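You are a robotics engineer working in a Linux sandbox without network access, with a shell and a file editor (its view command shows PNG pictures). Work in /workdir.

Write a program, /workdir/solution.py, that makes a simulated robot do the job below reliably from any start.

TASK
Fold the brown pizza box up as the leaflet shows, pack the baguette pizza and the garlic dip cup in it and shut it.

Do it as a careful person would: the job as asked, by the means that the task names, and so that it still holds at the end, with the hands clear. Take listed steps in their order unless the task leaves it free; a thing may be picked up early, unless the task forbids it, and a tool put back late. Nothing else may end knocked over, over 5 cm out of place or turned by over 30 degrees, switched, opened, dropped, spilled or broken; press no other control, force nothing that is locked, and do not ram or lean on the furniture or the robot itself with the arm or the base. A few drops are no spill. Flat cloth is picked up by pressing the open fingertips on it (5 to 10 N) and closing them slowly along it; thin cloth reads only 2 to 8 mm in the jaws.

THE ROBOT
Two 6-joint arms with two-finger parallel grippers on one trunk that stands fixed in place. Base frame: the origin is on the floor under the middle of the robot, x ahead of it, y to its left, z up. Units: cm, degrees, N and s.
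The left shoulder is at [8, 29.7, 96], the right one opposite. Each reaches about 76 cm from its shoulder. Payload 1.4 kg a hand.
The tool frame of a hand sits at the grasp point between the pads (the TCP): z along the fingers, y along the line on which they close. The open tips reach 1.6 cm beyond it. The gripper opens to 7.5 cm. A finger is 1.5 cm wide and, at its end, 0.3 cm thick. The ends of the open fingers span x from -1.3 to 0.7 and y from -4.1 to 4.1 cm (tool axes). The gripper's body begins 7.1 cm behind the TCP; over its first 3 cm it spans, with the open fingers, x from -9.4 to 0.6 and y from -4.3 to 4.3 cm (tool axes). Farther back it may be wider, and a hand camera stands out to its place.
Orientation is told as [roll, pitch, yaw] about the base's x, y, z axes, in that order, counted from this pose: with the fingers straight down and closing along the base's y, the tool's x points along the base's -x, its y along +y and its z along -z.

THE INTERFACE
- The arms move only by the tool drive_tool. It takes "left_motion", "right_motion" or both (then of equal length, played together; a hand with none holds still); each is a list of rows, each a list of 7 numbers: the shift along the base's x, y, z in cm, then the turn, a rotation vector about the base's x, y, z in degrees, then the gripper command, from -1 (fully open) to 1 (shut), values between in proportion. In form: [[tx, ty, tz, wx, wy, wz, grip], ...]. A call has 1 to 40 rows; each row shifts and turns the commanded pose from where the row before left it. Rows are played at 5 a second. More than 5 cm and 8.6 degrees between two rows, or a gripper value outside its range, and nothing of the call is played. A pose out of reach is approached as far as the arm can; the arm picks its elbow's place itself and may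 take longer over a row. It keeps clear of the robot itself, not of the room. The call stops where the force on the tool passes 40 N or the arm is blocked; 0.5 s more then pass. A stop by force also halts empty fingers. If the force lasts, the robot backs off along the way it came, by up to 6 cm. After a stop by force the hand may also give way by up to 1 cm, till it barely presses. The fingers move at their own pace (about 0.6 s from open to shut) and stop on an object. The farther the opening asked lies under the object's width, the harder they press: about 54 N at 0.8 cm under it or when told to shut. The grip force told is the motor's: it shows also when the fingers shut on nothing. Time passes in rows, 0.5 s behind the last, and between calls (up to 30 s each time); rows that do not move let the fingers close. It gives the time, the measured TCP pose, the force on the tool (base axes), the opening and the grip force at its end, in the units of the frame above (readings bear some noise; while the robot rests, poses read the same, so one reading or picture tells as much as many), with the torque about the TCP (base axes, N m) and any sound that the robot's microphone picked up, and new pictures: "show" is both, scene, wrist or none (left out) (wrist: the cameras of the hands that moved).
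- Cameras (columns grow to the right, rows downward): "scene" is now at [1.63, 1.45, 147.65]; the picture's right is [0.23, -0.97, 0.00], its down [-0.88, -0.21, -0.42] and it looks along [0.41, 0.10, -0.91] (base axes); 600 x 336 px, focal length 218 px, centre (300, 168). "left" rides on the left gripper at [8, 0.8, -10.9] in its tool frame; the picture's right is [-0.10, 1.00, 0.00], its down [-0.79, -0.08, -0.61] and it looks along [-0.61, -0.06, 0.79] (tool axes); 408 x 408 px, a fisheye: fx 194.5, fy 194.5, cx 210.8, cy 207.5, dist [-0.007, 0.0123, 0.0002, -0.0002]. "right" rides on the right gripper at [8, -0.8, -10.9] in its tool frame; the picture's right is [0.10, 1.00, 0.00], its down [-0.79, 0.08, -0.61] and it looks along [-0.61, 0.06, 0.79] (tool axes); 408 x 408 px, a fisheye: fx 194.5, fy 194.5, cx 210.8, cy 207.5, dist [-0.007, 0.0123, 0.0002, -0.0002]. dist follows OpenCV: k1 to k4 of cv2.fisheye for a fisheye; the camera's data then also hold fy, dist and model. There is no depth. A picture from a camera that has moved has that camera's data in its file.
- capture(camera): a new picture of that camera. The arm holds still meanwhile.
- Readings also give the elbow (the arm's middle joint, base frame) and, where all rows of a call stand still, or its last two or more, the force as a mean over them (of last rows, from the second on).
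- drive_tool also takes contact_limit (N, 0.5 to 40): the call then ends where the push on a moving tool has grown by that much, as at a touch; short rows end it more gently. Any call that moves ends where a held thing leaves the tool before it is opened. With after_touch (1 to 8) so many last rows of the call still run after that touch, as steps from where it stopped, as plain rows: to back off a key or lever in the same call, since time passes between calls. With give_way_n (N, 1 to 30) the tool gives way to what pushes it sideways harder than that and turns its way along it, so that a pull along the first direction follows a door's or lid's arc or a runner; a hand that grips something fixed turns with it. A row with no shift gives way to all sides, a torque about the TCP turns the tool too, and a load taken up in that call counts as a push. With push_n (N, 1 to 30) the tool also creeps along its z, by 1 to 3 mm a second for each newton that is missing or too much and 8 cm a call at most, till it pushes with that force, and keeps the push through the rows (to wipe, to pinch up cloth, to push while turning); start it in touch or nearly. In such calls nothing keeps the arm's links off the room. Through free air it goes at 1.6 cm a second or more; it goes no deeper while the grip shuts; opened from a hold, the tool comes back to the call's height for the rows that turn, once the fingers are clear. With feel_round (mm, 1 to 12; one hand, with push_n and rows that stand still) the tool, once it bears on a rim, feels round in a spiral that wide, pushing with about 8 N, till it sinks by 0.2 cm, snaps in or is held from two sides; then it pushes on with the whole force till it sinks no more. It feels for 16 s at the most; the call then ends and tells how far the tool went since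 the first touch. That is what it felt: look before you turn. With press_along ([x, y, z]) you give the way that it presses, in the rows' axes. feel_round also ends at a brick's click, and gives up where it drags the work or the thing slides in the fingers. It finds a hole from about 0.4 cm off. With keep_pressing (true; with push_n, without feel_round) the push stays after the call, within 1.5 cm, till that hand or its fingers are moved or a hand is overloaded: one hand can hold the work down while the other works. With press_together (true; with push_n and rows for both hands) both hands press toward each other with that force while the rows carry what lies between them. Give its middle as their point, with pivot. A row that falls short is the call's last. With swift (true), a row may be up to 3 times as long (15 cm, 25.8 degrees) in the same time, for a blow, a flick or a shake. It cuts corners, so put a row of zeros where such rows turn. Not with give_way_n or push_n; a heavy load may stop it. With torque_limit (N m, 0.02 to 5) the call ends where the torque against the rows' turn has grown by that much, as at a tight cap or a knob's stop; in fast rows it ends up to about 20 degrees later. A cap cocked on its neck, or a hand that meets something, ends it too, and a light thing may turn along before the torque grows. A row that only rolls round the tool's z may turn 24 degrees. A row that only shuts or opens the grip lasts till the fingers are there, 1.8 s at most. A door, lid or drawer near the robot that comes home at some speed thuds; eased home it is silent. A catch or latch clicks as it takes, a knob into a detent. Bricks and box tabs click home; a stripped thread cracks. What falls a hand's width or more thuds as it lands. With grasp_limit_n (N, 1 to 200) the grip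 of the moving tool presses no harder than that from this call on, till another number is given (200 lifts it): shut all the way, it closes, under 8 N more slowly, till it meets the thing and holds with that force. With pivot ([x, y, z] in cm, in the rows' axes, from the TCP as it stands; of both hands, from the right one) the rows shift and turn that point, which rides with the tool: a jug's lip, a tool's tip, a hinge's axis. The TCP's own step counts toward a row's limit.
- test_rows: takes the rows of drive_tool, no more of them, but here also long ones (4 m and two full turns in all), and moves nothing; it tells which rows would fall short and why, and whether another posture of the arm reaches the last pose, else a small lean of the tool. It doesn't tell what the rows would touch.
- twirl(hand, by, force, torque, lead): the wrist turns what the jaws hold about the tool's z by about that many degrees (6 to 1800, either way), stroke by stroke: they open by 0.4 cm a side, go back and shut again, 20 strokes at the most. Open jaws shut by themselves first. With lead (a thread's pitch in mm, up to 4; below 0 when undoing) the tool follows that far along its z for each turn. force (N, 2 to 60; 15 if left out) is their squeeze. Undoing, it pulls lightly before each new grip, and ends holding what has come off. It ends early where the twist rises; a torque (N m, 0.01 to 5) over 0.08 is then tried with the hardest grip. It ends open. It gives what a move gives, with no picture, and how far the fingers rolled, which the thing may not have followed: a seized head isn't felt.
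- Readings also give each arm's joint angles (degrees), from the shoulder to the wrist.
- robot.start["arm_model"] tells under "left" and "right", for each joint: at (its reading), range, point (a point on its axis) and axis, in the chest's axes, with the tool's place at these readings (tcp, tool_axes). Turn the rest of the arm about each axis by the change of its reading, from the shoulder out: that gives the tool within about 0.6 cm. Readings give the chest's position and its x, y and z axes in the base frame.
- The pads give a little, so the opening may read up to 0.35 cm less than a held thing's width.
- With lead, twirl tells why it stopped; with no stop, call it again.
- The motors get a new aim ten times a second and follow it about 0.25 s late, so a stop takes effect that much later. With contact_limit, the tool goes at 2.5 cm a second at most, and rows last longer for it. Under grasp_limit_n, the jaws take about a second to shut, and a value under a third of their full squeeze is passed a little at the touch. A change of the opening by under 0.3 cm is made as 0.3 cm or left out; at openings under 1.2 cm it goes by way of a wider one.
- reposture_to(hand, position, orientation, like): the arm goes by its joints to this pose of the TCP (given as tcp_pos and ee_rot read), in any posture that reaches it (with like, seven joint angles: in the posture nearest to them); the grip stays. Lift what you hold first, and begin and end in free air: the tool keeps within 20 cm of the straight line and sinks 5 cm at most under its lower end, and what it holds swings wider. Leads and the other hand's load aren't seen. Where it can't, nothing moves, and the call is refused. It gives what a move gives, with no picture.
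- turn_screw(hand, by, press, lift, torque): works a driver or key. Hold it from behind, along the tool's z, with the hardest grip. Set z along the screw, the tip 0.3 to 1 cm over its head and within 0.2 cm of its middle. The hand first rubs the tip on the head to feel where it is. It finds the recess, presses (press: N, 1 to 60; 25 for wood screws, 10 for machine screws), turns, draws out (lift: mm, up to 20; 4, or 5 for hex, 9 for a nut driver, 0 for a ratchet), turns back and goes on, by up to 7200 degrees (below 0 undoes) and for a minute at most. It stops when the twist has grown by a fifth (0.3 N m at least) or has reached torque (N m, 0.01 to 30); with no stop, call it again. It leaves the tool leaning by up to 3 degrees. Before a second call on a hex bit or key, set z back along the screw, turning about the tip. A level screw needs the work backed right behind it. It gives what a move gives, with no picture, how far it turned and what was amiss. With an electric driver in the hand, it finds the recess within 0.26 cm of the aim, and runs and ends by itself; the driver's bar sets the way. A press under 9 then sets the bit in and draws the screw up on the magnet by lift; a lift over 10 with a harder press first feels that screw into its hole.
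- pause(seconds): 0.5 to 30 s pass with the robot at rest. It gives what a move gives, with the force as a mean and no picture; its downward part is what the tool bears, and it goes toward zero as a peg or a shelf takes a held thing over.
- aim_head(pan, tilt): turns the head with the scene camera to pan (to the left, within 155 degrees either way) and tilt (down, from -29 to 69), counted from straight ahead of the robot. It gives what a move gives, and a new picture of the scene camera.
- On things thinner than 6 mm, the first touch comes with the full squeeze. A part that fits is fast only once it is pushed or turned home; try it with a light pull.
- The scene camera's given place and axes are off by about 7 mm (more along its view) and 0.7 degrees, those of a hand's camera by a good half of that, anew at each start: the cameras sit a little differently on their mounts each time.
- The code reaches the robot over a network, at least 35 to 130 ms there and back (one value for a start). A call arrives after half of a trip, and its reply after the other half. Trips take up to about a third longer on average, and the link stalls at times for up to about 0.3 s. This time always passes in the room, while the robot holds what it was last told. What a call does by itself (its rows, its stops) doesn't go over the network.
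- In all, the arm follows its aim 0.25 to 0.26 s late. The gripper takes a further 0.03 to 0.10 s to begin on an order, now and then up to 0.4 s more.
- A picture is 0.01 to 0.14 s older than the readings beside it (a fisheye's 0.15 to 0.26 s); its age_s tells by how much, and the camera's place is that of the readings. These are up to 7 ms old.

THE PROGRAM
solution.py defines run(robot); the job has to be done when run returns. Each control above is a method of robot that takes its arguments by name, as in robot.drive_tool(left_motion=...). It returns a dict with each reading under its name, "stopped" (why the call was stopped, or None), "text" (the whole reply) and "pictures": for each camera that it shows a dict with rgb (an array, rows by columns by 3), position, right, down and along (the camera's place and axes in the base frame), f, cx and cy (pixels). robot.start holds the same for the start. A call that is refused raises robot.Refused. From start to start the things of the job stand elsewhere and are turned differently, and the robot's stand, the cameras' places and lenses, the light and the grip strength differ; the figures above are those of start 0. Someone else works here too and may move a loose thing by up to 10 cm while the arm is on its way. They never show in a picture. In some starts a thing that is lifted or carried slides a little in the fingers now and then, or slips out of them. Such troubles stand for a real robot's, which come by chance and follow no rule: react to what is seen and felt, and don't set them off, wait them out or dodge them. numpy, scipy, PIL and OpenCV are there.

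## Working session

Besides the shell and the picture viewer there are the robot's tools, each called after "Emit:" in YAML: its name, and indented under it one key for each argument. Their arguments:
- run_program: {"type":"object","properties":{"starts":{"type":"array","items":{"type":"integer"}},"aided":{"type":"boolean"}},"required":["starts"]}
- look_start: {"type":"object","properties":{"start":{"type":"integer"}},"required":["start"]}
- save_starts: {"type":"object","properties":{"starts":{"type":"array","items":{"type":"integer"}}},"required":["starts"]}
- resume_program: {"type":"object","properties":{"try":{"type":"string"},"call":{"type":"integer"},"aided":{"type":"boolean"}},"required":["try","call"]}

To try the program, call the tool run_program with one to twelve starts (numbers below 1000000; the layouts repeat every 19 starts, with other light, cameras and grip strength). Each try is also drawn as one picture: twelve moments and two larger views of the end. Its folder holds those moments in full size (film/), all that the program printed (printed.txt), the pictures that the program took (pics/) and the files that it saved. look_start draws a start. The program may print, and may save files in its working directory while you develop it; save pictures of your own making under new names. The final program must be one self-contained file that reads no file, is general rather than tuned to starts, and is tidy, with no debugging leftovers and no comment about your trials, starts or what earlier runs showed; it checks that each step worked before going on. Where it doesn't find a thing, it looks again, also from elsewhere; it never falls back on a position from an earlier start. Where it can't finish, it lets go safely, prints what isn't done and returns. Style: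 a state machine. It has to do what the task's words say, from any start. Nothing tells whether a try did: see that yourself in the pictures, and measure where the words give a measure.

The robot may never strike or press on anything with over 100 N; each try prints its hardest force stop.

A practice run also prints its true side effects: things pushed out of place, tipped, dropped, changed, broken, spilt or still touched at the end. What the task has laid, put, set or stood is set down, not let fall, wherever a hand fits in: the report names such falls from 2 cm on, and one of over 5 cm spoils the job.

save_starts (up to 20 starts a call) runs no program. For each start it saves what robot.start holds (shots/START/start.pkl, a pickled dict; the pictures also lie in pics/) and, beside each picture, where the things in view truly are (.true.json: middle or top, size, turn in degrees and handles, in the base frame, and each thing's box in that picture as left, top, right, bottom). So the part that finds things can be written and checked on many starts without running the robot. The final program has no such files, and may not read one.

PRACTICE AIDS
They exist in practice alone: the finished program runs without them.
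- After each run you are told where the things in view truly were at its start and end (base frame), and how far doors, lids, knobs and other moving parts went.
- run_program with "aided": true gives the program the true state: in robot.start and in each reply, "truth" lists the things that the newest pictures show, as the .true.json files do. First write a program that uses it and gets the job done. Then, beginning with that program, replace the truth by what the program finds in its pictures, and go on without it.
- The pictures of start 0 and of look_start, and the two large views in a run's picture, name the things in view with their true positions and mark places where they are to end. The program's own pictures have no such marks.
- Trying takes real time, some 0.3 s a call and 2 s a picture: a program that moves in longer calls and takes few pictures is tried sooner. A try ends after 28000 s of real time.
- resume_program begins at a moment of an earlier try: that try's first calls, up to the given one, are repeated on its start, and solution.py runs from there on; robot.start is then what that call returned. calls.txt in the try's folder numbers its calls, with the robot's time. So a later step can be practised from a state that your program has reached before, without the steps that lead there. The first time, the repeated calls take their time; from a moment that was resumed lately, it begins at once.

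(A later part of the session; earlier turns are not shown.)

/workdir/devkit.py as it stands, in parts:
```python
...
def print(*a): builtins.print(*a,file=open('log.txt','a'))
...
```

Emit:
run_program:
  starts: [100,101,102,103,104,105,106,107,108,109,110,111]

```text
start 100: the program ran to its end; ended at 1550 s after 611 calls; force stops 0; side effects: none; picture: runs/089_start100/film.png
truly, at the start (base frame, cm): brown pizza box middle [47.3, 13.3, 74.1], turned -17.0 degrees; baguette pizza middle [43.9, -8.4, 75.3], turned 144.0 degrees; brown pizza box inside top [47.4, 13.5, 74.3], turned -17.0 degrees; garlic dip cup middle [64.3, -4.7, 75.4], turned 177.0 degrees; brown pizza box inner wall middle [42.5, -2.6, 74.1], turned to -0.0 degrees (shut 90.0, open 0.0); brown pizza box left side middle [36.6, 16.6, 74.1], turned to 0.0 degrees (shut 90.0, open 0.0); brown pizza box wall top middle [43.2, -0.3, 74.1], turned to -0.0 degrees (shut 90.0, open 0.0); brown pizza box left front ear middle [33.1, 5.2, 74.1], turned to 0.0 degrees (shut 90.0, open 0.0); brown pizza box front wall middle [43.9, 2.1, 74.1], turned to -0.0 degrees (shut 90.0, open 0.0); brown pizza box left back ear middle [40.0, 27.7, 74.1], turned to 0.0 degrees (shut 90.0, open 0.0); brown pizza box right front ear middle [54.6, -1.3, 74.1], turned to -0.0 degrees (shut 90.0, open 0.0); brown pizza box back wall middle [50.7, 24.6, 74.1], turned to -0.0 degrees (shut 90.0, open 0.0); brown pizza box left lid wing middle [44.2, 38.5, 74.1], turned to 0.0 degrees (shut 90.0, open 0.0); brown pizza box right side middle [58.1, 10.1, 74.1], turned to 0.0 degrees (shut 90.0, open 0.0); brown pizza box lid middle [54.0, 35.3, 74.1], turned to 0.0 degrees (shut 90.0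, open 0.0); brown pizza box right back ear middle [61.4, 21.3, 74.1], turned to 0.0 degrees (shut 90.0, open 0.0)
truly, at the end (base frame, cm): brown pizza box middle [38.6, 16.1, 74.1], turned -2.0 degrees; brown pizza box inside top [38.6, 16.3, 74.3], turned -2.0 degrees; brown pizza box left back ear middle [32.3, 25.4, 76.3], turned to 92.5 degrees (shut 90.0, open 0.0); brown pizza box back wall middle [39.0, 25.7, 76.3], turned to 89.3 degrees (shut 90.0, open 0.0); brown pizza box left lid wing middle [30.0, 16.7, 76.4], turned to 88.6 degrees (shut 90.0, open 0.0); brown pizza box left side middle [29.6, 16.4, 76.3], turned to 89.4 degrees (shut 90.0, open 0.0); brown pizza box lid middle [38.7, 16.6, 78.1], turned to 92.8 degrees (shut 90.0, open 0.0)
truly, parts that move: brown pizza box inner wall turns from 90 (shut) to 0 (open) degrees: -0 at the start, -1.3 to 109.3 on the way, 97.3 at the end; brown pizza box left side turns from 90 (shut) to 0 (open) degrees: 0 at the start, 0 to 145.5 on the way, 89.4 at the end; brown pizza box wall top turns from 90 (shut) to 0 (open) degrees: -0 at the start, -0 to 98.5 on the way, 81.6 at the end; brown pizza box left front ear turns from 90 (shut) to 0 (open) degrees: 0 at the start, -26.1 to 154.5 on the way, 89.5 at the end; brown pizza box front wall turns from 90 (shut) to 0 (open) degrees: -0 at the start, -0.1 to 90.8 on the way, 89.4 at the end; brown pizza box left back ear turns from 90 (shut) to 0 (open) degrees: 0 at the start, -26 to 171.1 on the way, 92.5 at the end; brown pizza box right front ear turns from 90 (shut) to 0 (open) degrees: -0 at the start, -42 to 154.4 on the way, 89.5 at the end; brown pizza box back wall turns from 90 (shut) to 0 (open) degrees: -0 at the start, -0.1 to 90.7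 on the way, 89.3 at the end
The box is folded, packed and shut.

start 101: the program ran to its end; ended at 1684 s after 676 calls; force stops 0; side effects: none; picture: runs/089_start101/film.png
truly, at the start (base frame, cm): brown pizza box middle [42.1, 22.4, 74.1], turned 25.0 degrees; baguette pizza middle [37.0, -10.3, 75.3], turned 50.0 degrees; brown pizza box inside top [42.1, 22.6, 74.3], turned 25.0 degrees; garlic dip cup middle [60.5, -10.5, 75.4], turned -176.0 degrees; brown pizza box left back ear middle [27.1, 28.3, 74.1], turned to 0.0 degrees (shut 90.0, open 0.0); brown pizza box left side middle [32.0, 17.7, 74.1], turned to 0.0 degrees (shut 90.0, open 0.0); brown pizza box back wall middle [37.2, 33.1, 74.1], turned to -0.0 degrees (shut 90.0, open 0.0); brown pizza box left lid wing middle [23.1, 39.2, 74.1], turned to 0.0 degrees (shut 90.0, open 0.0); brown pizza box left front ear middle [37.0, 6.9, 74.1], turned to 0.0 degrees (shut 90.0, open 0.0); brown pizza box lid middle [32.5, 43.2, 74.1], turned to 0.0 degrees (shut 90.0, open 0.0); brown pizza box front wall middle [47.1, 11.8, 74.1], turned to -0.0 degrees (shut 90.0, open 0.0); brown pizza box right back ear middle [47.4, 37.7, 74.1], turned to 0.0 degrees (shut 90.0, open 0.0); brown pizza box right side middle [52.3, 27.1, 74.1], turned to 0.0 degrees (shut 90.0, open 0.0); brown pizza box wall top middle [48.1, 9.5, 74.1], turned to 0.0 degrees (shut 90.0, open 0.0); brown pizza box inner wall middle [49.1, 7.3, 74.1], turned to 0.0 degrees (shut 90.0, open 0.0); brown pizza box right lid wing middle [41.7, 47.8, 74.1], turned to 0.0 degrees (shut 90.0, open 0.0)
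truly, at the end (base frame, cm): brown pizza box middle [38.3, 17.3, 74.1], turned 6.0 degrees; brown pizza box inside top [38.3, 17.5, 74.3], turned 6.0 degrees; brown pizza box left back ear middle [30.7, 25.8, 76.3], turned to 90.8 degrees (shut 90.0, open 0.0); brown pizza box back wall middle [37.3, 26.9, 76.3], turned to 88.1 degrees (shut 90.0, open 0.0); brown pizza box left lid wing middle [29.7, 16.8, 76.4], turned to 88.5 degrees (shut 90.0, open 0.0); brown pizza box lid middle [38.2, 18.0, 78.1], turned to 94.0 degrees (shut 90.0, open 0.0); brown pizza box left side middle [29.3, 16.4, 76.3], turned to 89.5 degrees (shut 90.0, open 0.0)
truly, parts that move: brown pizza box left back ear turns from 90 (shut) to 0 (open) degrees: 0 at the start, -29.6 to 164.3 on the way, 90.8 at the end; brown pizza box left side turns from 90 (shut) to 0 (open) degrees: 0 at the start, 0 to 147 on the way, 89.5 at the end; brown pizza box back wall turns from 90 (shut) to 0 (open) degrees: -0 at the start, -0.1 to 90.6 on the way, 88.1 at the end; brown pizza box left lid wing turns from 90 (shut) to 0 (open) degrees: 0 at the start, 0 to 153.1 on the way, 88.5 at the end; brown pizza box left front ear turns from 90 (shut) to 0 (open) degrees: 0 at the start, -29.7 to 149.2 on the way, 89.5 at the end; brown pizza box lid turns from 90 (shut) to 0 (open) degrees: 0 at the start, -0.6 to 94 on the way, 94 at the end; brown pizza box front wall turns from 90 (shut) to 0 (open) degrees: -0 at the start, -0.1 to 90.8 on the way, 89.4 at the end; brown pizza box right back ear turns from 90 (shut) to 0 (open) degrees: 0 at the start, -32.3 to 166.2 on the way, 89.4 at the end
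The box is folded, packed and shut.

start 102: the program ran to its end; ended at 1517 s after 600 calls; force stops 0; side effects: none; picture: runs/089_start102/film.png
truly, at the start (base frame, cm): brown pizza box middle [40.7, 20.2, 74.1], turned 25.0 degrees; baguette pizza middle [38.6, -3.0, 75.3], turned 4.0 degrees; brown pizza box inside top [40.6, 20.4, 74.3], turned 25.0 degrees; garlic dip cup middle [39.2, -15.0, 75.4], turned -1.0 degrees; brown pizza box lid flap middle [26.6, 50.8, 74.1], turned to 0.0 degrees (shut 90.0, open 0.0); brown pizza box lid middle [31.1, 41.1, 74.1], turned to 0.0 degrees (shut 90.0, open 0.0); brown pizza box left lid wing middle [21.6, 37.0, 74.1], turned to 0.0 degrees (shut 90.0, open 0.0); brown pizza box right lid wing middle [40.3, 45.6, 74.1], turned to 0.0 degrees (shut 90.0, open 0.0); brown pizza box back wall middle [35.8, 30.9, 74.1], turned to -0.0 degrees (shut 90.0, open 0.0); brown pizza box left back ear middle [25.6, 26.1, 74.1], turned to 0.0 degrees (shut 90.0, open 0.0); brown pizza box right back ear middle [45.9, 35.5, 74.1], turned to 0.0 degrees (shut 90.0, open 0.0); brown pizza box left side middle [30.5, 15.5, 74.1], turned to 0.0 degrees (shut 90.0, open 0.0)
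truly, at the end (base frame, cm): brown pizza box inside top [37.6, 18.3, 74.3], turned 6.0 degrees; brown pizza box back wall middle [36.6, 27.7, 76.3], turned to 89.1 degrees (shut 90.0, open 0.0); brown pizza box left lid wing middle [29.0, 17.6, 76.4], turned to 88.6 degrees (shut 90.0, open 0.0); brown pizza box left side middle [28.6, 17.2, 76.3], turned to 89.4 degrees (shut 90.0, open 0.0); brown pizza box lid middle [37.5, 18.7, 78.1], turned to 93.0 degrees (shut 90.0, open 0.0)
truly, parts that move: brown pizza box lid flap turns from 90 (shut) to 0 (open) degrees: 0 at the start, 0 to 127.7 on the way, 87.1 at the end; brown pizza box lid turns from 90 (shut) to 0 (open) degrees: 0 at the start, -0.7 to 93 on the way, 93 at the end; brown pizza box left lid wing turns from 90 (shut) to 0 (open) degrees: 0 at the start, 0 to 154.4 on the way, 88.6 at the end; brown pizza box right lid wing turns from 90 (shut) to 0 (open) degrees: 0 at the start, 0 to 152.8 on the way, 87.8 at the end; brown pizza box back wall turns from 90 (shut) to 0 (open) degrees: -0 at the start, -0.1 to 90.6 on the way, 89.1 at the end; brown pizza box left back ear turns from 90 (shut) to 0 (open) degrees: 0 at the start, -33.7 to 170.1 on the way, 92.2 at the end; brown pizza box right back ear turns from 90 (shut) to 0 (open) degrees: 0 at the start, -45.1 to 159.8 on the way, 89.5 at the end; brown pizza box left side turns from 90 (shut) to 0 (open) degrees: 0 at the start, 0 to 149.6 on the way, 89.4 at the end
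The box is folded, packed and shut.

start 103: the program ran to its end; ended at 1614 s after 645 calls; force stops 0; side effects: none; picture: runs/089_start103/film.png
truly, at the start (base frame, cm): brown pizza box middle [39.1, -6.2, 74.1], turned 11.0 degrees; baguette pizza middle [56.2, -26.1, 75.3], turned 13.0 degrees; brown pizza box inside top [39.1, -6.0, 74.3], turned 11.0 degrees; garlic dip cup middle [60.8, -9.1, 75.4], turned 71.0 degrees; brown pizza box left front ear middle [30.3, -20.0, 74.1], turned to -0.0 degrees (shut 90.0, open 0.0); brown pizza box inner wall middle [42.2, -22.6, 74.1], turned to 0.0 degrees (shut 90.0, open 0.0); brown pizza box wall top middle [41.7, -20.2, 74.1], turned to 0.0 degrees (shut 90.0, open 0.0); brown pizza box front wall middle [41.3, -17.7, 74.1], turned to -0.0 degrees (shut 90.0, open 0.0); brown pizza box left back ear middle [25.9, 3.2, 74.1], turned to 0.0 degrees (shut 90.0, open 0.0); brown pizza box left side middle [28.1, -8.3, 74.1], turned to 0.0 degrees (shut 90.0, open 0.0); brown pizza box left lid wing middle [24.7, 14.7, 74.1], turned to 0.0 degrees (shut 90.0, open 0.0); brown pizza box back wall middle [36.9, 5.3, 74.1], turned to -0.0 degrees (shut 90.0, open 0.0); brown pizza box lid middle [34.8, 16.3, 74.1], turned to 0.0 degrees (shut 90.0, open 0.0); brown pizza box right front ear middle [52.3, -15.9, 74.1], turned to -0.0 degrees (shut 90.0, open 0.0); brown pizza box lid flap middle [32.8, 26.9, 74.1], turned to 0.0 degrees (shut 90.0, open 0.0); brown pizza box right back ear middle [47.9, 7.3, 74.1], turned to 0.0 degrees (shut 90.0, open 0.0)
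truly, at the end (base frame, cm): brown pizza box middle [38.6, 10.6, 74.1], turned 7.0 degrees; brown pizza box inside top [38.5, 10.7, 74.3], turned 7.0 degrees; brown pizza box left back ear middle [30.9, 18.9, 76.3], turned to 91.0 degrees (shut 90.0, open 0.0); brown pizza box back wall middle [37.4, 20.1, 76.3], turned to 88.2 degrees (shut 90.0, open 0.0)
truly, parts that move: brown pizza box left front ear turns from 90 (shut) to 0 (open) degrees: -0 at the start, -33.3 to 151.4 on the way, 89.5 at the end; brown pizza box inner wall turns from 90 (shut) to 0 (open) degrees: 0 at the start, 0 to 109.3 on the way, 98.1 at the end; brown pizza box wall top turns from 90 (shut) to 0 (open) degrees: 0 at the start, 0 to 97.8 on the way, 80.8 at the end; brown pizza box front wall turns from 90 (shut) to 0 (open) degrees: -0 at the start, -0.1 to 91 on the way, 89.4 at the end; brown pizza box left back ear turns from 90 (shut) to 0 (open) degrees: 0 at the start, -33.2 to 172 on the way, 91 at the end; brown pizza box left side turns from 90 (shut) to 0 (open) degrees: 0 at the start, 0 to 148 on the way, 89.4 at the end; brown pizza box left lid wing turns from 90 (shut) to 0 (open) degrees: 0 at the start, 0 to 156.7 on the way, 89.9 at the end; brown pizza box back wall turns from 90 (shut) to 0 (open) degrees: -0 at the start, -0.1 to 90.6 on the way, 88.2 at the end
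The box is folded, packed and shut.

start 104: the program ran to its end; ended at 1515 s after 597 calls; force stops 1, the hardest at 40 N; side effects: none; picture: runs/089_start104/film.png
truly, at the start (base frame, cm): brown pizza box middle [43.5, 11.6, 74.1], turned -3.0 degrees; baguette pizza middle [38.4, -13.2, 75.3], turned -17.0 degrees; brown pizza box inside top [43.5, 11.7, 74.3], turned -3.0 degrees; garlic dip cup middle [60.5, -10.7, 75.4], turned 27.0 degrees; brown pizza box inner wall middle [42.8, -5.1, 74.1], turned to 0.0 degrees (shut 90.0, open 0.0); brown pizza box wall top middle [42.9, -2.6, 74.1], turned to 0.0 degrees (shut 90.0, open 0.0); brown pizza box left front ear middle [31.8, 0.2, 74.1], turned to -0.0 degrees (shut 90.0, open 0.0); brown pizza box front wall middle [43.0, -0.1, 74.1], turned to -0.0 degrees (shut 90.0, open 0.0); brown pizza box left side middle [32.3, 12.1, 74.1], turned to 0.0 degrees (shut 90.0, open 0.0); brown pizza box left back ear middle [32.9, 23.7, 74.1], turned to 0.0 degrees (shut 90.0, open 0.0); brown pizza box right front ear middle [54.2, -0.9, 74.1], turned to -0.0 degrees (shut 90.0, open 0.0); brown pizza box back wall middle [44.1, 23.3, 74.1], turned to -0.0 degrees (shut 90.0, open 0.0); brown pizza box left lid wing middle [34.4, 35.2, 74.1], turned to 0.0 degrees (shut 90.0, open 0.0); brown pizza box lid middle [44.6, 34.5, 74.1], turned to 0.0 degrees (shut 90.0, open 0.0); brown pizza box right side middle [54.7, 11.0, 74.1], turned to 0.0 degrees (shut 90.0, open 0.0); brown pizza box right back ear middle [55.3, 22.7, 74.1], turned to 0.0 degrees (shut 90.0, open 0.0)
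truly, at the end (base frame, cm): brown pizza box middle [39.9, 14.3, 74.1], turned -2.0 degrees; brown pizza box inside top [39.9, 14.4, 74.3], turned -2.0 degrees; brown pizza box left back ear middle [33.5, 23.6, 76.3], turned to 91.4 degrees (shut 90.0, open 0.0); brown pizza box back wall middle [40.2, 23.9, 76.3], turned to 88.4 degrees (shut 90.0, open 0.0); brown pizza box left lid wing middle [31.4, 14.9, 76.4], turned to 92.2 degrees (shut 90.0, open 0.0)
truly, parts that move: brown pizza box inner wall turns from 90 (shut) to 0 (open) degrees: 0 at the start, 0 to 109.4 on the way, 98.4 at the end; brown pizza box wall top turns from 90 (shut) to 0 (open) degrees: 0 at the start, 0 to 97.9 on the way, 80.5 at the end; brown pizza box left front ear turns from 90 (shut) to 0 (open) degrees: -0 at the start, -24.5 to 150.6 on the way, 89.5 at the end; brown pizza box front wall turns from 90 (shut) to 0 (open) degrees: -0 at the start, -0 to 91 on the way, 89.4 at the end; brown pizza box left side turns from 90 (shut) to 0 (open) degrees: 0 at the start, 0 to 145 on the way, 89.4 at the end; brown pizza box left back ear turns from 90 (shut) to 0 (open) degrees: 0 at the start, -24.5 to 171.8 on the way, 91.4 at the end; brown pizza box right front ear turns from 90 (shut) to 0 (open) degrees: -0 at the start, -44.5 to 153.7 on the way, 89.6 at the end; brown pizza box back wall turns from 90 (shut) to 0 (open) degrees: -0 at the start, -0 to 90.6 on the way, 88.4 at the end
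pack: the cup has been moved
The box is folded, packed and shut.

start 105: the program ran to its end; ended at 1688 s after 682 calls; force stops 0; side effects: none; picture: runs/089_start105/film.png
truly, at the start (base frame, cm): brown pizza box middle [34.5, 10.6, 74.1], turned -26.0 degrees; baguette pizza middle [28.2, -17.6, 75.3], turned -13.0 degrees; brown pizza box inside top [34.6, 10.8, 74.3], turned -26.0 degrees; garlic dip cup middle [45.2, -21.9, 75.4], turned 39.0 degrees; brown pizza box inner wall middle [27.0, -4.3, 74.1], turned to 0.0 degrees (shut 90.0, open 0.0); brown pizza box left side middle [24.4, 15.6, 74.1], turned to 0.0 degrees (shut 90.0, open 0.0); brown pizza box wall top middle [28.1, -2.1, 74.1], turned to 0.0 degrees (shut 90.0, open 0.0); brown pizza box right front ear middle [39.2, -5.1, 74.1], turned to -0.0 degrees (shut 90.0, open 0.0); brown pizza box front wall middle [29.2, 0.1, 74.1], turned to -0.0 degrees (shut 90.0, open 0.0); brown pizza box left back ear middle [29.7, 26.0, 74.1], turned to 0.0 degrees (shut 90.0, open 0.0); brown pizza box back wall middle [39.7, 21.1, 74.1], turned to -0.0 degrees (shut 90.0, open 0.0); brown pizza box left front ear middle [19.1, 4.9, 74.1], turned to -0.0 degrees (shut 90.0, open 0.0); brown pizza box right side middle [44.5, 5.6, 74.1], turned to 0.0 degrees (shut 90.0, open 0.0); brown pizza box right back ear middle [49.7, 16.1, 74.1], turned to 0.0 degrees (shut 90.0, open 0.0); brown pizza box left lid wing middle [35.6, 36.0, 74.1], turned to 0.0 degrees (shut 90.0, open 0.0); brown pizza box lid middle [44.7, 31.1, 74.1], turned to 0.0 degrees (shut 90.0, open 0.0)
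truly, at the end (base frame, cm): brown pizza box inside top [39.6, 15.4, 74.3], turned 4.0 degrees; brown pizza box left back ear middle [32.4, 23.9, 76.3], turned to 91.9 degrees (shut 90.0, open 0.0); brown pizza box back wall middle [39.0, 24.8, 76.3], turned to 88.8 degrees (shut 90.0, open 0.0); folded green t-shirt middle [39.2, 80.8, 76.9], turned -89.0 degrees; folded green t-shirt middle [39.9, 81.1, 74.9], turned -91.0 degrees
truly, parts that move: brown pizza box inner wall turns from 90 (shut) to 0 (open) degrees: 0 at the start, 0 to 109.1 on the way, 98.4 at the end; brown pizza box left side turns from 90 (shut) to 0 (open) degrees: 0 at the start, 0 to 145.2 on the way, 89.4 at the end; brown pizza box wall top turns from 90 (shut) to 0 (open) degrees: 0 at the start, 0 to 98.2 on the way, 80.5 at the end; brown pizza box right front ear turns from 90 (shut) to 0 (open) degrees: -0 at the start, -41.5 to 157.2 on the way, 89.5 at the end; brown pizza box front wall turns from 90 (shut) to 0 (open) degrees: -0 at the start, -0.1 to 90.8 on the way, 89.4 at the end; brown pizza box left back ear turns from 90 (shut) to 0 (open) degrees: 0 at the start, -25.4 to 159.8 on the way, 91.9 at the end; brown pizza box back wall turns from 90 (shut) to 0 (open) degrees: -0 at the start, -0.2 to 90.6 on the way, 88.8 at the end; brown pizza box left front ear turns from 90 (shut) to 0 (open) degrees: -0 at the start, -25.4 to 150.1 on the way, 89.5 at the end
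pack: the cup has been moved
The box is folded, packed and shut.

start 106: the program ran to its end; ended at 1773 s after 690 calls; force stops 0; side effects: none; picture: runs/089_start106/film.png
truly, at the start (base frame, cm): brown pizza box middle [39.0, 11.8, 74.1], turned -16.0 degrees; baguette pizza middle [40.6, -14.3, 75.3], turned 107.0 degrees; brown pizza box inside top [39.1, 12.0, 74.3], turned -16.0 degrees; garlic dip cup middle [65.2, -0.2, 75.4], turned -2.0 degrees; brown pizza box back wall middle [42.2, 23.1, 74.1], turned to -0.0 degrees (shut 90.0, open 0.0); brown pizza box left back ear middle [31.5, 26.1, 74.1], turned to 0.0 degrees (shut 90.0, open 0.0); brown pizza box left side middle [28.2, 14.9, 74.1], turned to 0.0 degrees (shut 90.0, open 0.0); brown pizza box lid middle [45.3, 33.9, 74.1], turned to 0.0 degrees (shut 90.0, open 0.0); brown pizza box left lid wing middle [35.5, 37.0, 74.1], turned to 0.0 degrees (shut 90.0, open 0.0); brown pizza box right back ear middle [53.0, 20.0, 74.1], turned to 0.0 degrees (shut 90.0, open 0.0); brown pizza box right side middle [49.8, 8.8, 74.1], turned to 0.0 degrees (shut 90.0, open 0.0); brown pizza box right lid wing middle [55.3, 31.3, 74.1], turned to 0.0 degrees (shut 90.0, open 0.0); brown pizza box front wall middle [35.8, 0.6, 74.1], turned to -0.0 degrees (shut 90.0, open 0.0); brown pizza box left front ear middle [25.0, 3.4, 74.1], turned to -0.0 degrees (shut 90.0, open 0.0); brown pizza box wall top middle [35.1, -1.8, 74.1], turned to 0.0 degrees (shut 90.0, open 0.0); brown pizza box lid flap middle [48.3, 44.2, 74.1], turned to 0.0 degrees (shut 90.0, open 0.0)
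truly, at the end (base frame, cm): brown pizza box inside top [41.2, 8.6, 74.3], turned 17.0 degrees
truly, parts that move: brown pizza box back wall turns from 90 (shut) to 0 (open) degrees: -0 at the start, -0.1 to 90.6 on the way, 87.2 at the end; brown pizza box left back ear turns from 90 (shut) to 0 (open) degrees: 0 at the start, -46.6 to 159.1 on the way, 89.3 at the end; brown pizza box left side turns from 90 (shut) to 0 (open) degrees: 0 at the start, 0 to 151.2 on the way, 89.5 at the end; brown pizza box lid turns from 90 (shut) to 0 (open) degrees: 0 at the start, -0.6 to 94.9 on the way, 94.9 at the end; brown pizza box left lid wing turns from 90 (shut) to 0 (open) degrees: 0 at the start, 0 to 153.1 on the way, 87.8 at the end; brown pizza box right back ear turns from 90 (shut) to 0 (open) degrees: 0 at the start, -46.5 to 165 on the way, 89.3 at the end; brown pizza box right side turns from 90 (shut) to 0 (open) degrees: 0 at the start, 0 to 151 on the way, 89.8 at the end; brown pizza box right lid wing turns from 90 (shut) to 0 (open) degrees: 0 at the start, 0 to 156.8 on the way, 89.4 at the end
pack: the cup has been moved
The box is folded, packed and shut.

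start 107: the program ran to its end; ended at 1669 s after 675 calls; force stops 1, the hardest at 40 N; side effects: none; picture: runs/089_start107/film.png
truly, at the start (base frame, cm): brown pizza box middle [48.6, 17.3, 74.1], turned -16.0 degrees; baguette pizza middle [46.9, -7.5, 75.3], turned -160.0 degrees; brown pizza box inside top [48.7, 17.5, 74.3], turned -16.0 degrees; garlic dip cup middle [65.4, 2.3, 75.4], turned 54.0 degrees; brown pizza box left side middle [37.8, 20.4, 74.1], turned to 0.0 degrees (shut 90.0, open 0.0); brown pizza box left back ear middle [41.1, 31.6, 74.1], turned to 0.0 degrees (shut 90.0, open 0.0); brown pizza box left front ear middle [34.6, 8.9, 74.1], turned to -0.0 degrees (shut 90.0, open 0.0); brown pizza box back wall middle [51.8, 28.6, 74.1], turned to -0.0 degrees (shut 90.0, open 0.0); brown pizza box left lid wing middle [45.1, 42.4, 74.1], turned to 0.0 degrees (shut 90.0, open 0.0); brown pizza box front wall middle [45.4, 6.0, 74.1], turned to -0.0 degrees (shut 90.0, open 0.0); brown pizza box wall top middle [44.8, 3.6, 74.1], turned to 0.0 degrees (shut 90.0, open 0.0); brown pizza box inner wall middle [44.1, 1.3, 74.1], turned to 0.0 degrees (shut 90.0, open 0.0); brown pizza box lid middle [54.9, 39.4, 74.1], turned to 0.0 degrees (shut 90.0, open 0.0); brown pizza box right side middle [59.4, 14.2, 74.1], turned to 0.0 degrees (shut 90.0, open 0.0); brown pizza box right back ear middle [62.6, 25.5, 74.1], turned to 0.0 degrees (shut 90.0, open 0.0); brown pizza box right front ear middle [56.1, 2.8, 74.1], turned to -0.0 degrees (shut 90.0, open 0.0)
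truly, at the end (base frame, cm): brown pizza box inside top [44.2, 15.4, 74.3], turned -3.0 degrees; brown pizza box left back ear middle [38.1, 24.7, 76.3], turned to 92.0 degrees (shut 90.0, open 0.0); brown pizza box back wall middle [44.8, 24.8, 76.3], turned to 88.9 degrees (shut 90.0, open 0.0); brown pizza box left lid wing middle [35.7, 16.0, 76.4], turned to 91.0 degrees (shut 90.0, open 0.0)
truly, parts that move: brown pizza box left side turns from 90 (shut) to 0 (open) degrees: 0 at the start, 0 to 151 on the way, 89.5 at the end; brown pizza box left back ear turns from 90 (shut) to 0 (open) degrees: 0 at the start, -46.1 to 164 on the way, 92 at the end; brown pizza box left front ear turns from 90 (shut) to 0 (open) degrees: -0 at the start, -46.2 to 154.4 on the way, 89.5 at the end; brown pizza box back wall turns from 90 (shut) to 0 (open) degrees: -0 at the start, -0.1 to 90.6 on the way, 88.9 at the end; brown pizza box left lid wing turns from 90 (shut) to 0 (open) degrees: 0 at the start, 0 to 159.9 on the way, 91 at the end; brown pizza box front wall turns from 90 (shut) to 0 (open) degrees: -0 at the start, -0.1 to 90.6 on the way, 89.4 at the end; brown pizza box wall top turns from 90 (shut) to 0 (open) degrees: 0 at the start, 0 to 98.1 on the way, 81.4 at the end; brown pizza box inner wall turns from 90 (shut) to 0 (open) degrees: 0 at the start, -1.2 to 109.5 on the way, 97.6 at the end
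The box is folded, packed and shut.

start 108: the program ran to its end; ended at 1416 s after 555 calls; force stops 0; side effects: none; picture: runs/089_start108/film.png
truly, at the start (base frame, cm): brown pizza box middle [43.5, 12.5, 74.1], turned 3.0 degrees; baguette pizza middle [39.5, -15.5, 75.3], turned 109.0 degrees; brown pizza box inside top [43.5, 12.6, 74.3], turned 3.0 degrees; garlic dip cup middle [62.0, -10.5, 75.4], turned 31.0 degrees; brown pizza box left side middle [32.3, 11.9, 74.1], turned to 0.0 degrees (shut 90.0, open 0.0); brown pizza box left front ear middle [32.9, 0.0, 74.1], turned to -0.0 degrees (shut 90.0, open 0.0); brown pizza box left back ear middle [31.7, 23.5, 74.1], turned to 0.0 degrees (shut 90.0, open 0.0); brown pizza box inner wall middle [44.4, -4.2, 74.1], turned to 0.0 degrees (shut 90.0, open 0.0); brown pizza box wall top middle [44.2, -1.7, 74.1], turned to 0.0 degrees (shut 90.0, open 0.0); brown pizza box front wall middle [44.1, 0.7, 74.1], turned to -0.0 degrees (shut 90.0, open 0.0); brown pizza box back wall middle [42.9, 24.2, 74.1], turned to -0.0 degrees (shut 90.0, open 0.0); brown pizza box left lid wing middle [32.1, 35.1, 74.1], turned to 0.0 degrees (shut 90.0, open 0.0); brown pizza box lid middle [42.3, 35.4, 74.1], turned to 0.0 degrees (shut 90.0, open 0.0); brown pizza box right side middle [54.7, 13.0, 74.1], turned to 0.0 degrees (shut 90.0, open 0.0); brown pizza box right front ear middle [55.3, 1.1, 74.1], turned to -0.0 degrees (shut 90.0, open 0.0); brown pizza box right back ear middle [54.1, 24.7, 74.1], turned to 0.0 degrees (shut 90.0, open 0.0)
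truly, at the end (base frame, cm): brown pizza box middle [39.1, 14.9, 74.1], turned 1.0 degrees; brown pizza box inside top [39.1, 15.1, 74.3], turned 1.0 degrees; brown pizza box left back ear middle [32.3, 23.9, 76.3], turned to 91.9 degrees (shut 90.0, open 0.0); brown pizza box back wall middle [39.0, 24.5, 76.3], turned to 88.9 degrees (shut 90.0, open 0.0); brown pizza box left lid wing middle [30.5, 15.1, 76.4], turned to 88.6 degrees (shut 90.0, open 0.0); brown pizza box left side middle [30.1, 14.7, 76.3], turned to 89.4 degrees (shut 90.0, open 0.0)
truly, parts that move: brown pizza box left side turns from 90 (shut) to 0 (open) degrees: 0 at the start, 0 to 148.1 on the way, 89.4 at the end; brown pizza box left front ear turns from 90 (shut) to 0 (open) degrees: -0 at the start, -33.8 to 152.1 on the way, 89.5 at the end; brown pizza box left back ear turns from 90 (shut) to 0 (open) degrees: 0 at the start, -33.7 to 170.8 on the way, 91.9 at the end; brown pizza box inner wall turns from 90 (shut) to 0 (open) degrees: 0 at the start, -1.3 to 109.2 on the way, 98.8 at the end; brown pizza box wall top turns from 90 (shut) to 0 (open) degrees: 0 at the start, 0 to 98.3 on the way, 80.2 at the end; brown pizza box front wall turns from 90 (shut) to 0 (open) degrees: -0 at the start, -0.1 to 91 on the way, 89.4 at the end; brown pizza box back wall turns from 90 (shut) to 0 (open) degrees: -0 at the start, -0.1 to 90.6 on the way, 88.9 at the end; brown pizza box left lid wing turns from 90 (shut) to 0 (open) degrees: 0 at the start, 0 to 153 on the way, 88.6 at the end
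The box is folded, packed and shut.

start 109: the program ran to its end; ended at 1472 s after 571 calls; force stops 0; side effects: none; picture: runs/089_start109/film.png
truly, at the start (base frame, cm): brown pizza box middle [42.3, 7.5, 74.1], turned 5.0 degrees; baguette pizza middle [42.9, -18.7, 75.3], turned 151.0 degrees; brown pizza box inside top [42.3, 7.6, 74.3], turned 5.0 degrees; garlic dip cup middle [59.8, -13.9, 75.4], turned -13.0 degrees; brown pizza box left front ear middle [32.2, -5.4, 74.1], turned to -0.0 degrees (shut 90.0, open 0.0); brown pizza box lid flap middle [39.4, 41.0, 74.1], turned to 0.0 degrees (shut 90.0, open 0.0); brown pizza box inner wall middle [43.8, -9.1, 74.1], turned to 0.0 degrees (shut 90.0, open 0.0); brown pizza box wall top middle [43.6, -6.7, 74.1], turned to 0.0 degrees (shut 90.0, open 0.0); brown pizza box front wall middle [43.4, -4.2, 74.1], turned to -0.0 degrees (shut 90.0, open 0.0); brown pizza box lid middle [40.4, 30.3, 74.1], turned to 0.0 degrees (shut 90.0, open 0.0); brown pizza box left side middle [31.2, 6.5, 74.1], turned to 0.0 degrees (shut 90.0, open 0.0); brown pizza box left lid wing middle [30.1, 29.7, 74.1], turned to 0.0 degrees (shut 90.0, open 0.0); brown pizza box right lid wing middle [50.6, 31.5, 74.1], turned to 0.0 degrees (shut 90.0, open 0.0); brown pizza box right front ear middle [54.5, -3.4, 74.1], turned to -0.0 degrees (shut 90.0, open 0.0); brown pizza box back wall middle [41.3, 19.2, 74.1], turned to -0.0 degrees (shut 90.0, open 0.0); brown pizza box left back ear middle [30.2, 18.1, 74.1], turned to 0.0 degrees (shut 90.0, open 0.0)
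truly, at the end (base frame, cm): brown pizza box middle [39.8, 15.0, 74.1], turned 5.0 degrees; brown pizza box inside top [39.8, 15.1, 74.3], turned 5.0 degrees; brown pizza box left back ear middle [32.4, 23.5, 76.3], turned to 92.5 degrees (shut 90.0, open 0.0); brown pizza box back wall middle [39.0, 24.5, 76.3], turned to 89.2 degrees (shut 90.0, open 0.0); brown pizza box left lid wing middle [31.3, 14.6, 76.5], turned to 90.7 degrees (shut 90.0, open 0.0)
truly, parts that move: brown pizza box left front ear turns from 90 (shut) to 0 (open) degrees: -0 at the start, -26.4 to 154.2 on the way, 89.5 at the end; brown pizza box lid flap turns from 90 (shut) to 0 (open) degrees: 0 at the start, 0 to 129.2 on the way, 87.2 at the end; brown pizza box inner wall turns from 90 (shut) to 0 (open) degrees: 0 at the start, 0 to 109.2 on the way, 99.9 at the end; brown pizza box wall top turns from 90 (shut) to 0 (open) degrees: 0 at the start, 0 to 88.1 on the way, 79 at the end; brown pizza box front wall turns from 90 (shut) to 0 (open) degrees: -0 at the start, -0.1 to 91.7 on the way, 89.4 at the end; brown pizza box lid turns from 90 (shut) to 0 (open) degrees: 0 at the start, -0.7 to 92.9 on the way, 92.9 at the end; brown pizza box left side turns from 90 (shut) to 0 (open) degrees: 0 at the start, 0 to 145.6 on the way, 89.4 at the end; brown pizza box left lid wing turns from 90 (shut) to 0 (open) degrees: 0 at the start, 0 to 159.2 on the way, 90.7 at the end
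The box is folded, packed and shut.

start 110: the program ran to its end; ended at 1833 s after 692 calls; force stops 0; side effects: none; picture: runs/089_start110/film.png
truly, at the start (base frame, cm): brown pizza box middle [38.2, 20.7, 74.1], turned 2.0 degrees; baguette pizza middle [28.8, -8.0, 75.3], turned -141.0 degrees; brown pizza box inside top [38.2, 20.9, 74.3], turned 2.0 degrees; garlic dip cup middle [46.4, -4.7, 75.4], turned -157.0 degrees; brown pizza box left side middle [27.0, 20.3, 74.1], turned to 0.0 degrees (shut 90.0, open 0.0); brown pizza box left back ear middle [26.5, 31.9, 74.1], turned to 0.0 degrees (shut 90.0, open 0.0); brown pizza box back wall middle [37.7, 32.4, 74.1], turned to -0.0 degrees (shut 90.0, open 0.0); brown pizza box left front ear middle [27.4, 8.3, 74.1], turned to -0.0 degrees (shut 90.0, open 0.0); brown pizza box front wall middle [38.6, 9.0, 74.1], turned to -0.0 degrees (shut 90.0, open 0.0); brown pizza box right side middle [49.4, 21.1, 74.1], turned to 0.0 degrees (shut 90.0, open 0.0); brown pizza box wall top middle [38.7, 6.5, 74.1], turned to 0.0 degrees (shut 90.0, open 0.0); brown pizza box right back ear middle [48.9, 32.8, 74.1], turned to 0.0 degrees (shut 90.0, open 0.0); brown pizza box inner wall middle [38.8, 4.0, 74.1], turned to 0.0 degrees (shut 90.0, open 0.0); brown pizza box left lid wing middle [27.0, 43.5, 74.1], turned to 0.0 degrees (shut 90.0, open 0.0); brown pizza box lid middle [37.3, 43.6, 74.1], turned to 0.0 degrees (shut 90.0, open 0.0); brown pizza box right front ear middle [49.8, 9.2, 74.1], turned to -0.0 degrees (shut 90.0, open 0.0)
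truly, at the end (base frame, cm): brown pizza box inside top [40.0, 20.7, 74.3], turned 12.0 degrees; brown pizza box left back ear middle [31.7, 28.1, 76.3], turned to 92.0 degrees (shut 90.0, open 0.0); brown pizza box back wall middle [38.1, 29.9, 76.3], turned to 88.8 degrees (shut 90.0, open 0.0); brown pizza box left lid wing middle [31.5, 19.1, 76.4], turned to 88.1 degrees (shut 90.0, open 0.0); brown pizza box lid middle [39.9, 21.1, 78.1], turned to 93.3 degrees (shut 90.0, open 0.0); brown pizza box left side middle [31.2, 18.6, 76.3], turned to 89.4 degrees (shut 90.0, open 0.0)
truly, parts that move: brown pizza box left side turns from 90 (shut) to 0 (open) degrees: 0 at the start, 0 to 146.6 on the way, 89.4 at the end; brown pizza box left back ear turns from 90 (shut) to 0 (open) degrees: 0 at the start, -27.9 to 171.8 on the way, 92 at the end; brown pizza box back wall turns from 90 (shut) to 0 (open) degrees: -0 at the start, -0.1 to 90.6 on the way, 88.8 at the end; brown pizza box left front ear turns from 90 (shut) to 0 (open) degrees: -0 at the start, -27.9 to 150.4 on the way, 89.5 at the end; brown pizza box front wall turns from 90 (shut) to 0 (open) degrees: -0 at the start, -0.1 to 90.8 on the way, 89.4 at the end; brown pizza box right side turns from 90 (shut) to 0 (open) degrees: 0 at the start, 0 to 150.1 on the way, 89.4 at the end; brown pizza box wall top turns from 90 (shut) to 0 (open) degrees: 0 at the start, 0 to 97.4 on the way, 80.2 at the end; brown pizza box right back ear turns from 90 (shut) to 0 (open) degrees: 0 at the start, -42.6 to 163.2 on the way, 91.7 at the end
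The box is folded, packed and shut.

start 111: the program ran to its end; ended at 1776 s after 709 calls; force stops 0; side effects: none; picture: runs/089_start111/film.png
truly, at the start (base frame, cm): brown pizza box middle [45.1, 22.0, 74.1], turned 18.0 degrees; baguette pizza middle [49.3, -10.5, 75.3], turned 20.0 degrees; brown pizza box inside top [45.1, 22.2, 74.3], turned 18.0 degrees; garlic dip cup middle [52.3, -1.1, 75.4], turned 179.0 degrees; brown pizza box left back ear middle [30.9, 29.7, 74.1], turned to 0.0 degrees (shut 90.0, open 0.0); brown pizza box left side middle [34.5, 18.6, 74.1], turned to 0.0 degrees (shut 90.0, open 0.0); brown pizza box back wall middle [41.5, 33.2, 74.1], turned to -0.0 degrees (shut 90.0, open 0.0); brown pizza box left lid wing middle [28.2, 40.9, 74.1], turned to 0.0 degrees (shut 90.0, open 0.0); brown pizza box left front ear middle [38.2, 7.2, 74.1], turned to -0.0 degrees (shut 90.0, open 0.0); brown pizza box lid middle [38.0, 43.8, 74.1], turned to 0.0 degrees (shut 90.0, open 0.0); brown pizza box front wall middle [48.8, 10.9, 74.1], turned to -0.0 degrees (shut 90.0, open 0.0); brown pizza box right back ear middle [52.2, 36.6, 74.1], turned to 0.0 degrees (shut 90.0, open 0.0); brown pizza box wall top middle [49.6, 8.5, 74.1], turned to 0.0 degrees (shut 90.0, open 0.0); brown pizza box right side middle [55.8, 25.5, 74.1], turned to 0.0 degrees (shut 90.0, open 0.0); brown pizza box inner wall middle [50.3, 6.2, 74.1], turned to 0.0 degrees (shut 90.0, open 0.0); brown pizza box right lid wing middle [47.7, 47.3, 74.1], turned to 0.0 degrees (shut 90.0, open 0.0)
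truly, at the end (base frame, cm): brown pizza box middle [38.2, 21.2, 74.1], turned 10.0 degrees; brown pizza box inside top [38.2, 21.4, 74.3], turned 10.0 degrees; brown pizza box left back ear middle [30.1, 29.0, 76.3], turned to 92.8 degrees (shut 90.0, open 0.0); brown pizza box back wall middle [36.5, 30.6, 76.3], turned to 89.5 degrees (shut 90.0, open 0.0); brown pizza box left lid wing middle [29.7, 20.0, 76.4], turned to 89.2 degrees (shut 90.0, open 0.0); brown pizza box lid middle [38.1, 21.7, 78.1], turned to 92.6 degrees (shut 90.0, open 0.0); brown pizza box left side middle [29.3, 19.6, 76.3], turned to 89.4 degrees (shut 90.0, open 0.0)
truly, parts that move: brown pizza box left back ear turns from 90 (shut) to 0 (open) degrees: 0 at the start, -40.1 to 172 on the way, 92.8 at the end; brown pizza box left side turns from 90 (shut) to 0 (open) degrees: 0 at the start, 0 to 149.5 on the way, 89.4 at the end; brown pizza box back wall turns from 90 (shut) to 0 (open) degrees: -0 at the start, -0.1 to 90.6 on the way, 89.5 at the end; brown pizza box left lid wing turns from 90 (shut) to 0 (open) degrees: 0 at the start, 0 to 156 on the way, 89.2 at the end; brown pizza box left front ear turns from 90 (shut) to 0 (open) degrees: -0 at the start, -40.1 to 155.1 on the way, 89.5 at the end; brown pizza box lid turns from 90 (shut) to 0 (open) degrees: 0 at the start, -0.8 to 92.6 on the way, 92.6 at the end; brown pizza box front wall turns from 90 (shut) to 0 (open) degrees: -0 at the start, -0.1 to 90.7 on the way, 89.4 at the end; brown pizza box right back ear turns from 90 (shut) to 0 (open) degrees: 0 at the start, -40.3 to 162.8 on the way, 89.5 at the end
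The box is folded, packed and shut.
```

```bash
cd /workdir; ls runs/089_start100 runs/089_start100/film; ls runs/089_start100/pics | tail -24; cat runs/089_start100/pics/$(ls runs/089_start100/pics | grep json | tail -1) | head -c 600; echo; tail -n 3 runs/089_*/printed.txt | grep -v "^$" | paste -sd' ' | cut -c1-1500; cmp solution.py <(cat src/*.py) && echo same
```

```text
runs/089_start100:
calls.txt
film
film.png
pics
printed.txt
solution.py

runs/089_start100/film:
00_0s.png
01_94s.png
02_256s.png
03_443s.png
04_586s.png
05_777s.png
06_1003s.png
07_1093s.png
08_1186s.png
09_1335s.png
10_1443s.png
11_1550s.png
616_right.json
616_right.png
619_scene.json
619_scene.png
620_scene.json
620_scene.png
622_left.json
622_left.png
624_left.json
624_left.png
626_left.json
626_left.png
627_scene.json
627_scene.png
629_right.json
629_right.png
633_left.json
633_left.png
645_scene.json
645_scene.png
646_scene.json
646_scene.png
648_left.json
648_left.png
{"position": [27.39, 27.86, 96.29], "right": [0.2019, 0.885, -0.4196], "down": [0.4929, 0.2784, 0.8243], "along": [0.8463, -0.3733, -0.38], "f": 194.5, "cx": 210.8, "cy": 207.5, "fy": 194.5, "dist": [-0.007, 0.0123, 0.0002, -0.0002], "model": "fisheye", "age_s": 0.159}
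==> runs/089_start100/printed.txt <== The box is folded, packed and shut. ==> runs/089_start101/printed.txt <== The box is folded, packed and shut. ==> runs/089_start102/printed.txt <== The box is folded, packed and shut. ==> runs/089_start103/printed.txt <== The box is folded, packed and shut. ==> runs/089_start104/printed.txt <== pack: the cup has been moved The box is folded, packed and shut. ==> runs/089_start105/printed.txt <== pack: the cup has been moved The box is folded, packed and shut. ==> runs/089_start106/printed.txt <== pack: the cup has been moved The box is folded, packed and shut. ==> runs/089_start107/printed.txt <== The box is folded, packed and shut. ==> runs/089_start108/printed.txt <== The box is folded, packed and shut. ==> runs/089_start109/printed.txt <== The box is folded, packed and shut. ==> runs/089_start110/printed.txt <== The box is folded, packed and shut. ==> runs/089_start111/printed.txt <== The box is folded, packed and shut.
same
```

```bash
cd /workdir && cat src/*.py | cmp - solution.py && echo same && wc -l solution.py && ls runs | tail -15 && ls runs/089_start100 && ls runs/089_start100/film && ls runs/089_start100/pics | tail -12 && cat runs/089_start100/printed.txt
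```

```text
same
2515 solution.py
088_start92
088_start96
088_start97
089_start100
089_start101
089_start102
089_start103
089_start104
089_start105
089_start106
089_start107
089_start108
089_start109
089_start110
089_start111
calls.txt
film
film.png
pics
printed.txt
solution.py
00_0s.png
01_94s.png
02_256s.png
03_443s.png
04_586s.png
05_777s.png
06_1003s.png
07_1093s.png
08_1186s.png
09_1335s.png
10_1443s.png
11_1550s.png
627_scene.json
627_scene.png
629_right.json
629_right.png
633_left.json
633_left.png
645_scene.json
645_scene.png
646_scene.json
646_scene.png
648_left.json
648_left.png
The box is folded, packed and shut.
```

```bash
cd /workdir && sed -n 1,60p off.py
```

```text
import glob,sys,time,json,pickle
exec(''.join(open(f).read() for f in sorted(glob.glob('src/*.py'))))
f2=lambda a,n=2: ' '.join(f'{x:.{n}f}' for x in np.ravel(a))
class R:
    start=pickle.load(open('shots/0/start.pkl','rb'))
def load(f,when='after'):
    d=pickle.load(open(f,'rb')); b=Body(R); sc=Scene(); S=Sight(b,sc); S.mounts=d['mounts']
    S.state,S.doubt,S.postures=d['before']; sc.food=d['food']
    if when=='after': S.state=d['after']
    S._publish(); return S,Shot(View(d['camera'],d['pic']),*d['rest']),d
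def grid(ims,cols,name='view/a.png'):
    H=max(i.shape[0] for i in ims);W=max(i.shape[1] for i in ims)
    ims=[np.pad(np.uint8(i),((0,H-i.shape[0]+2),(0,W-i.shape[1]+2),(0,0))) for i in ims]
    while len(ims)%cols: ims.append(ims[0]*0)
    cv2.imwrite(name,np.vstack([np.hstack(ims[i:i+cols]) for i in range(0,len(ims),cols)])[...,::-1])
def overlay(S,sh,d,state=None,scale=2.2,half=110,at=None):
    state=S.state if state is None else state
    panel,_,outer,px,nm=S._edges(sh,state); im=d['pic']['rgb']; im=np.clip(im*(215/np.percentile(im,90)),0,255).astype(np.uint8)
    c=np.int32(sh.view.project(S.camera(sh,state),place(S._box(state),at))) if at is not None else np.array([210,125])
    c=np.clip(c,half,np.array(im.shape[1::-1])-half); o=c-half
    im=cv2.resize(im[o[1]:o[1]+2*half,o[0]:o[0]+2*half],None,fx=scale,fy=scale,interpolation=cv2.INTER_CUBIC)
    for p,k in zip(px,outer): cv2.circle(im,tuple(np.int32((p-o+.5)*scale)),1,(0,0,255) if k else (255,0,0),-1)
    return np.ascontiguousarray(im[::-1,::-1]) if sh.view.camera!='scene' else im
def with_truth(S,d):
    x=S.state.copy()
    for n,a in d['ang'].items(): x[4+HINGES.index(n)]=a
    return x
def state(f):
    import builtins; builtins.CLASSES=globals()
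    n,ang,T,tag,job=pickle.load(open(f,'rb')); job.body.reading=R.start; vars(job.scene).setdefault('packed',set(getattr(job,'packed',()))); return job
def why(job,hand,goals,obstacles):
    arm=job.body.arms[hand]; out=[]
    for g in goals:
        free=arm.command(g.pose); loaded=free if g.force is None else arm.command(g.pose,g.force,g.at); q=joints_of(hand,g.pose)
        hp,ap=arm_balls(hand,q,g.width); B=np.vstack([hp,ap]); bulky=B[B[:,3]>1]
        out.append(f'[L{min(leeway(free),leeway(loaded)):.0f} b{abs(loaded-free).max():.0f} o{gap(B,obstacles):.1f} t{(bulky[:,2]-bulky[:,3]).min()-job.scene.table:.1f}]')
    return ' '.join(out)
def failed(k):
    job=Job(R); v,x=pickle.load(open(f'/tmp/fail{k}.pkl','rb')); job.sight.state=x; job.sight._publish(); vars(job.scene).update(v); return job
```

```bash
cd /workdir && cat > sheet.py <<'E'
import sys,glob,cv2,numpy as np
run=sys.argv[1]; starts=sys.argv[2:]
rows=[]
for s in starts:
    d=f'runs/{run}_start{s}'
    f=sorted(glob.glob(d+'/film/*.png'))
    print(s,[x.split('/')[-1] for x in f[-3:]],cv2.imread(f[-1]).shape, [x.split('/')[-1] for x in sorted(glob.glob(d+'/pics/*.png'))[-8:]])
E
python3 sheet.py 089 100 101 102 103 104 105 106 107 108 109 110 111; python3 -c "
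import cv2;print(cv2.imread('/workdir/runs/089_start100/film.png').shape)"
```

```text
100 ['09_1335s.png', '10_1443s.png', '11_1550s.png'] (400, 640, 3) ['624_left.png', '626_left.png', '627_scene.png', '629_right.png', '633_left.png', '645_scene.png', '646_scene.png', '648_left.png']
101 ['09_1467s.png', '10_1594s.png', '11_1684s.png'] (400, 640, 3) ['686_left.png', '688_left.png', '689_scene.png', '691_right.png', '695_left.png', '709_scene.png', '710_scene.png', '712_left.png']
102 ['09_1295s.png', '10_1412s.png', '11_1517s.png'] (400, 640, 3) ['612_left.png', '614_left.png', '615_scene.png', '617_right.png', '621_left.png', '633_scene.png', '634_scene.png', '636_left.png']
103 ['09_1455s.png', '10_1599s.png', '11_1614s.png'] (400, 640, 3) ['658_left.png', '660_left.png', '661_scene.png', '663_right.png', '668_left.png', '680_scene.png', '681_scene.png', '683_left.png']
104 ['09_1346s.png', '10_1413s.png', '11_1515s.png'] (400, 640, 3) ['611_left.png', '613_left.png', '614_scene.png', '616_right.png', '620_left.png', '632_scene.png', '633_scene.png', '635_left.png']
105 ['09_1581s.png', '10_1599s.png', '11_1688s.png'] (400, 640, 3) ['691_left.png', '693_left.png', '694_scene.png', '696_right.png', '700_left.png', '714_scene.png', '715_scene.png', '717_left.png']
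106 ['09_1625s.png', '10_1691s.png', '11_1773s.png'] (400, 640, 3) ['701_left.png', '703_left.png', '704_scene.png', '706_right.png', '710_left.png', '722_scene.png', '723_scene.png', '725_left.png']
107 ['09_1513s.png', '10_1584s.png', '11_1669s.png'] (400, 640, 3) ['688_left.png', '690_left.png', '691_scene.png', '693_right.png', '697_left.png', '709_scene.png', '710_scene.png', '712_left.png']
108 ['09_1247s.png', '10_1312s.png', '11_1416s.png'] (400, 640, 3) ['568_left.png', '570_left.png', '571_scene.png', '573_right.png', '578_left.png', '590_scene.png', '591_scene.png', '593_left.png']
109 ['09_1257s.png', '10_1366s.png', '11_1472s.png'] (400, 640, 3) ['582_left.png', '584_left.png', '585_scene.png', '587_right.png', '591_left.png', '603_scene.png', '604_scene.png', '606_left.png']
110 ['09_1729s.png', '10_1745s.png', '11_1833s.png'] (400, 640, 3) ['707_left.png', '709_left.png', '710_scene.png', '712_right.png', '716_left.png', '728_scene.png', '729_scene.png', '731_left.png']
111 ['09_1673s.png', '10_1691s.png', '11_1776s.png'] (400, 640, 3) ['723_left.png', '725_left.png', '726_scene.png', '728_right.png', '732_left.png', '744_scene.png', '745_scene.png', '747_left.png']
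(1000, 1280, 3)
```

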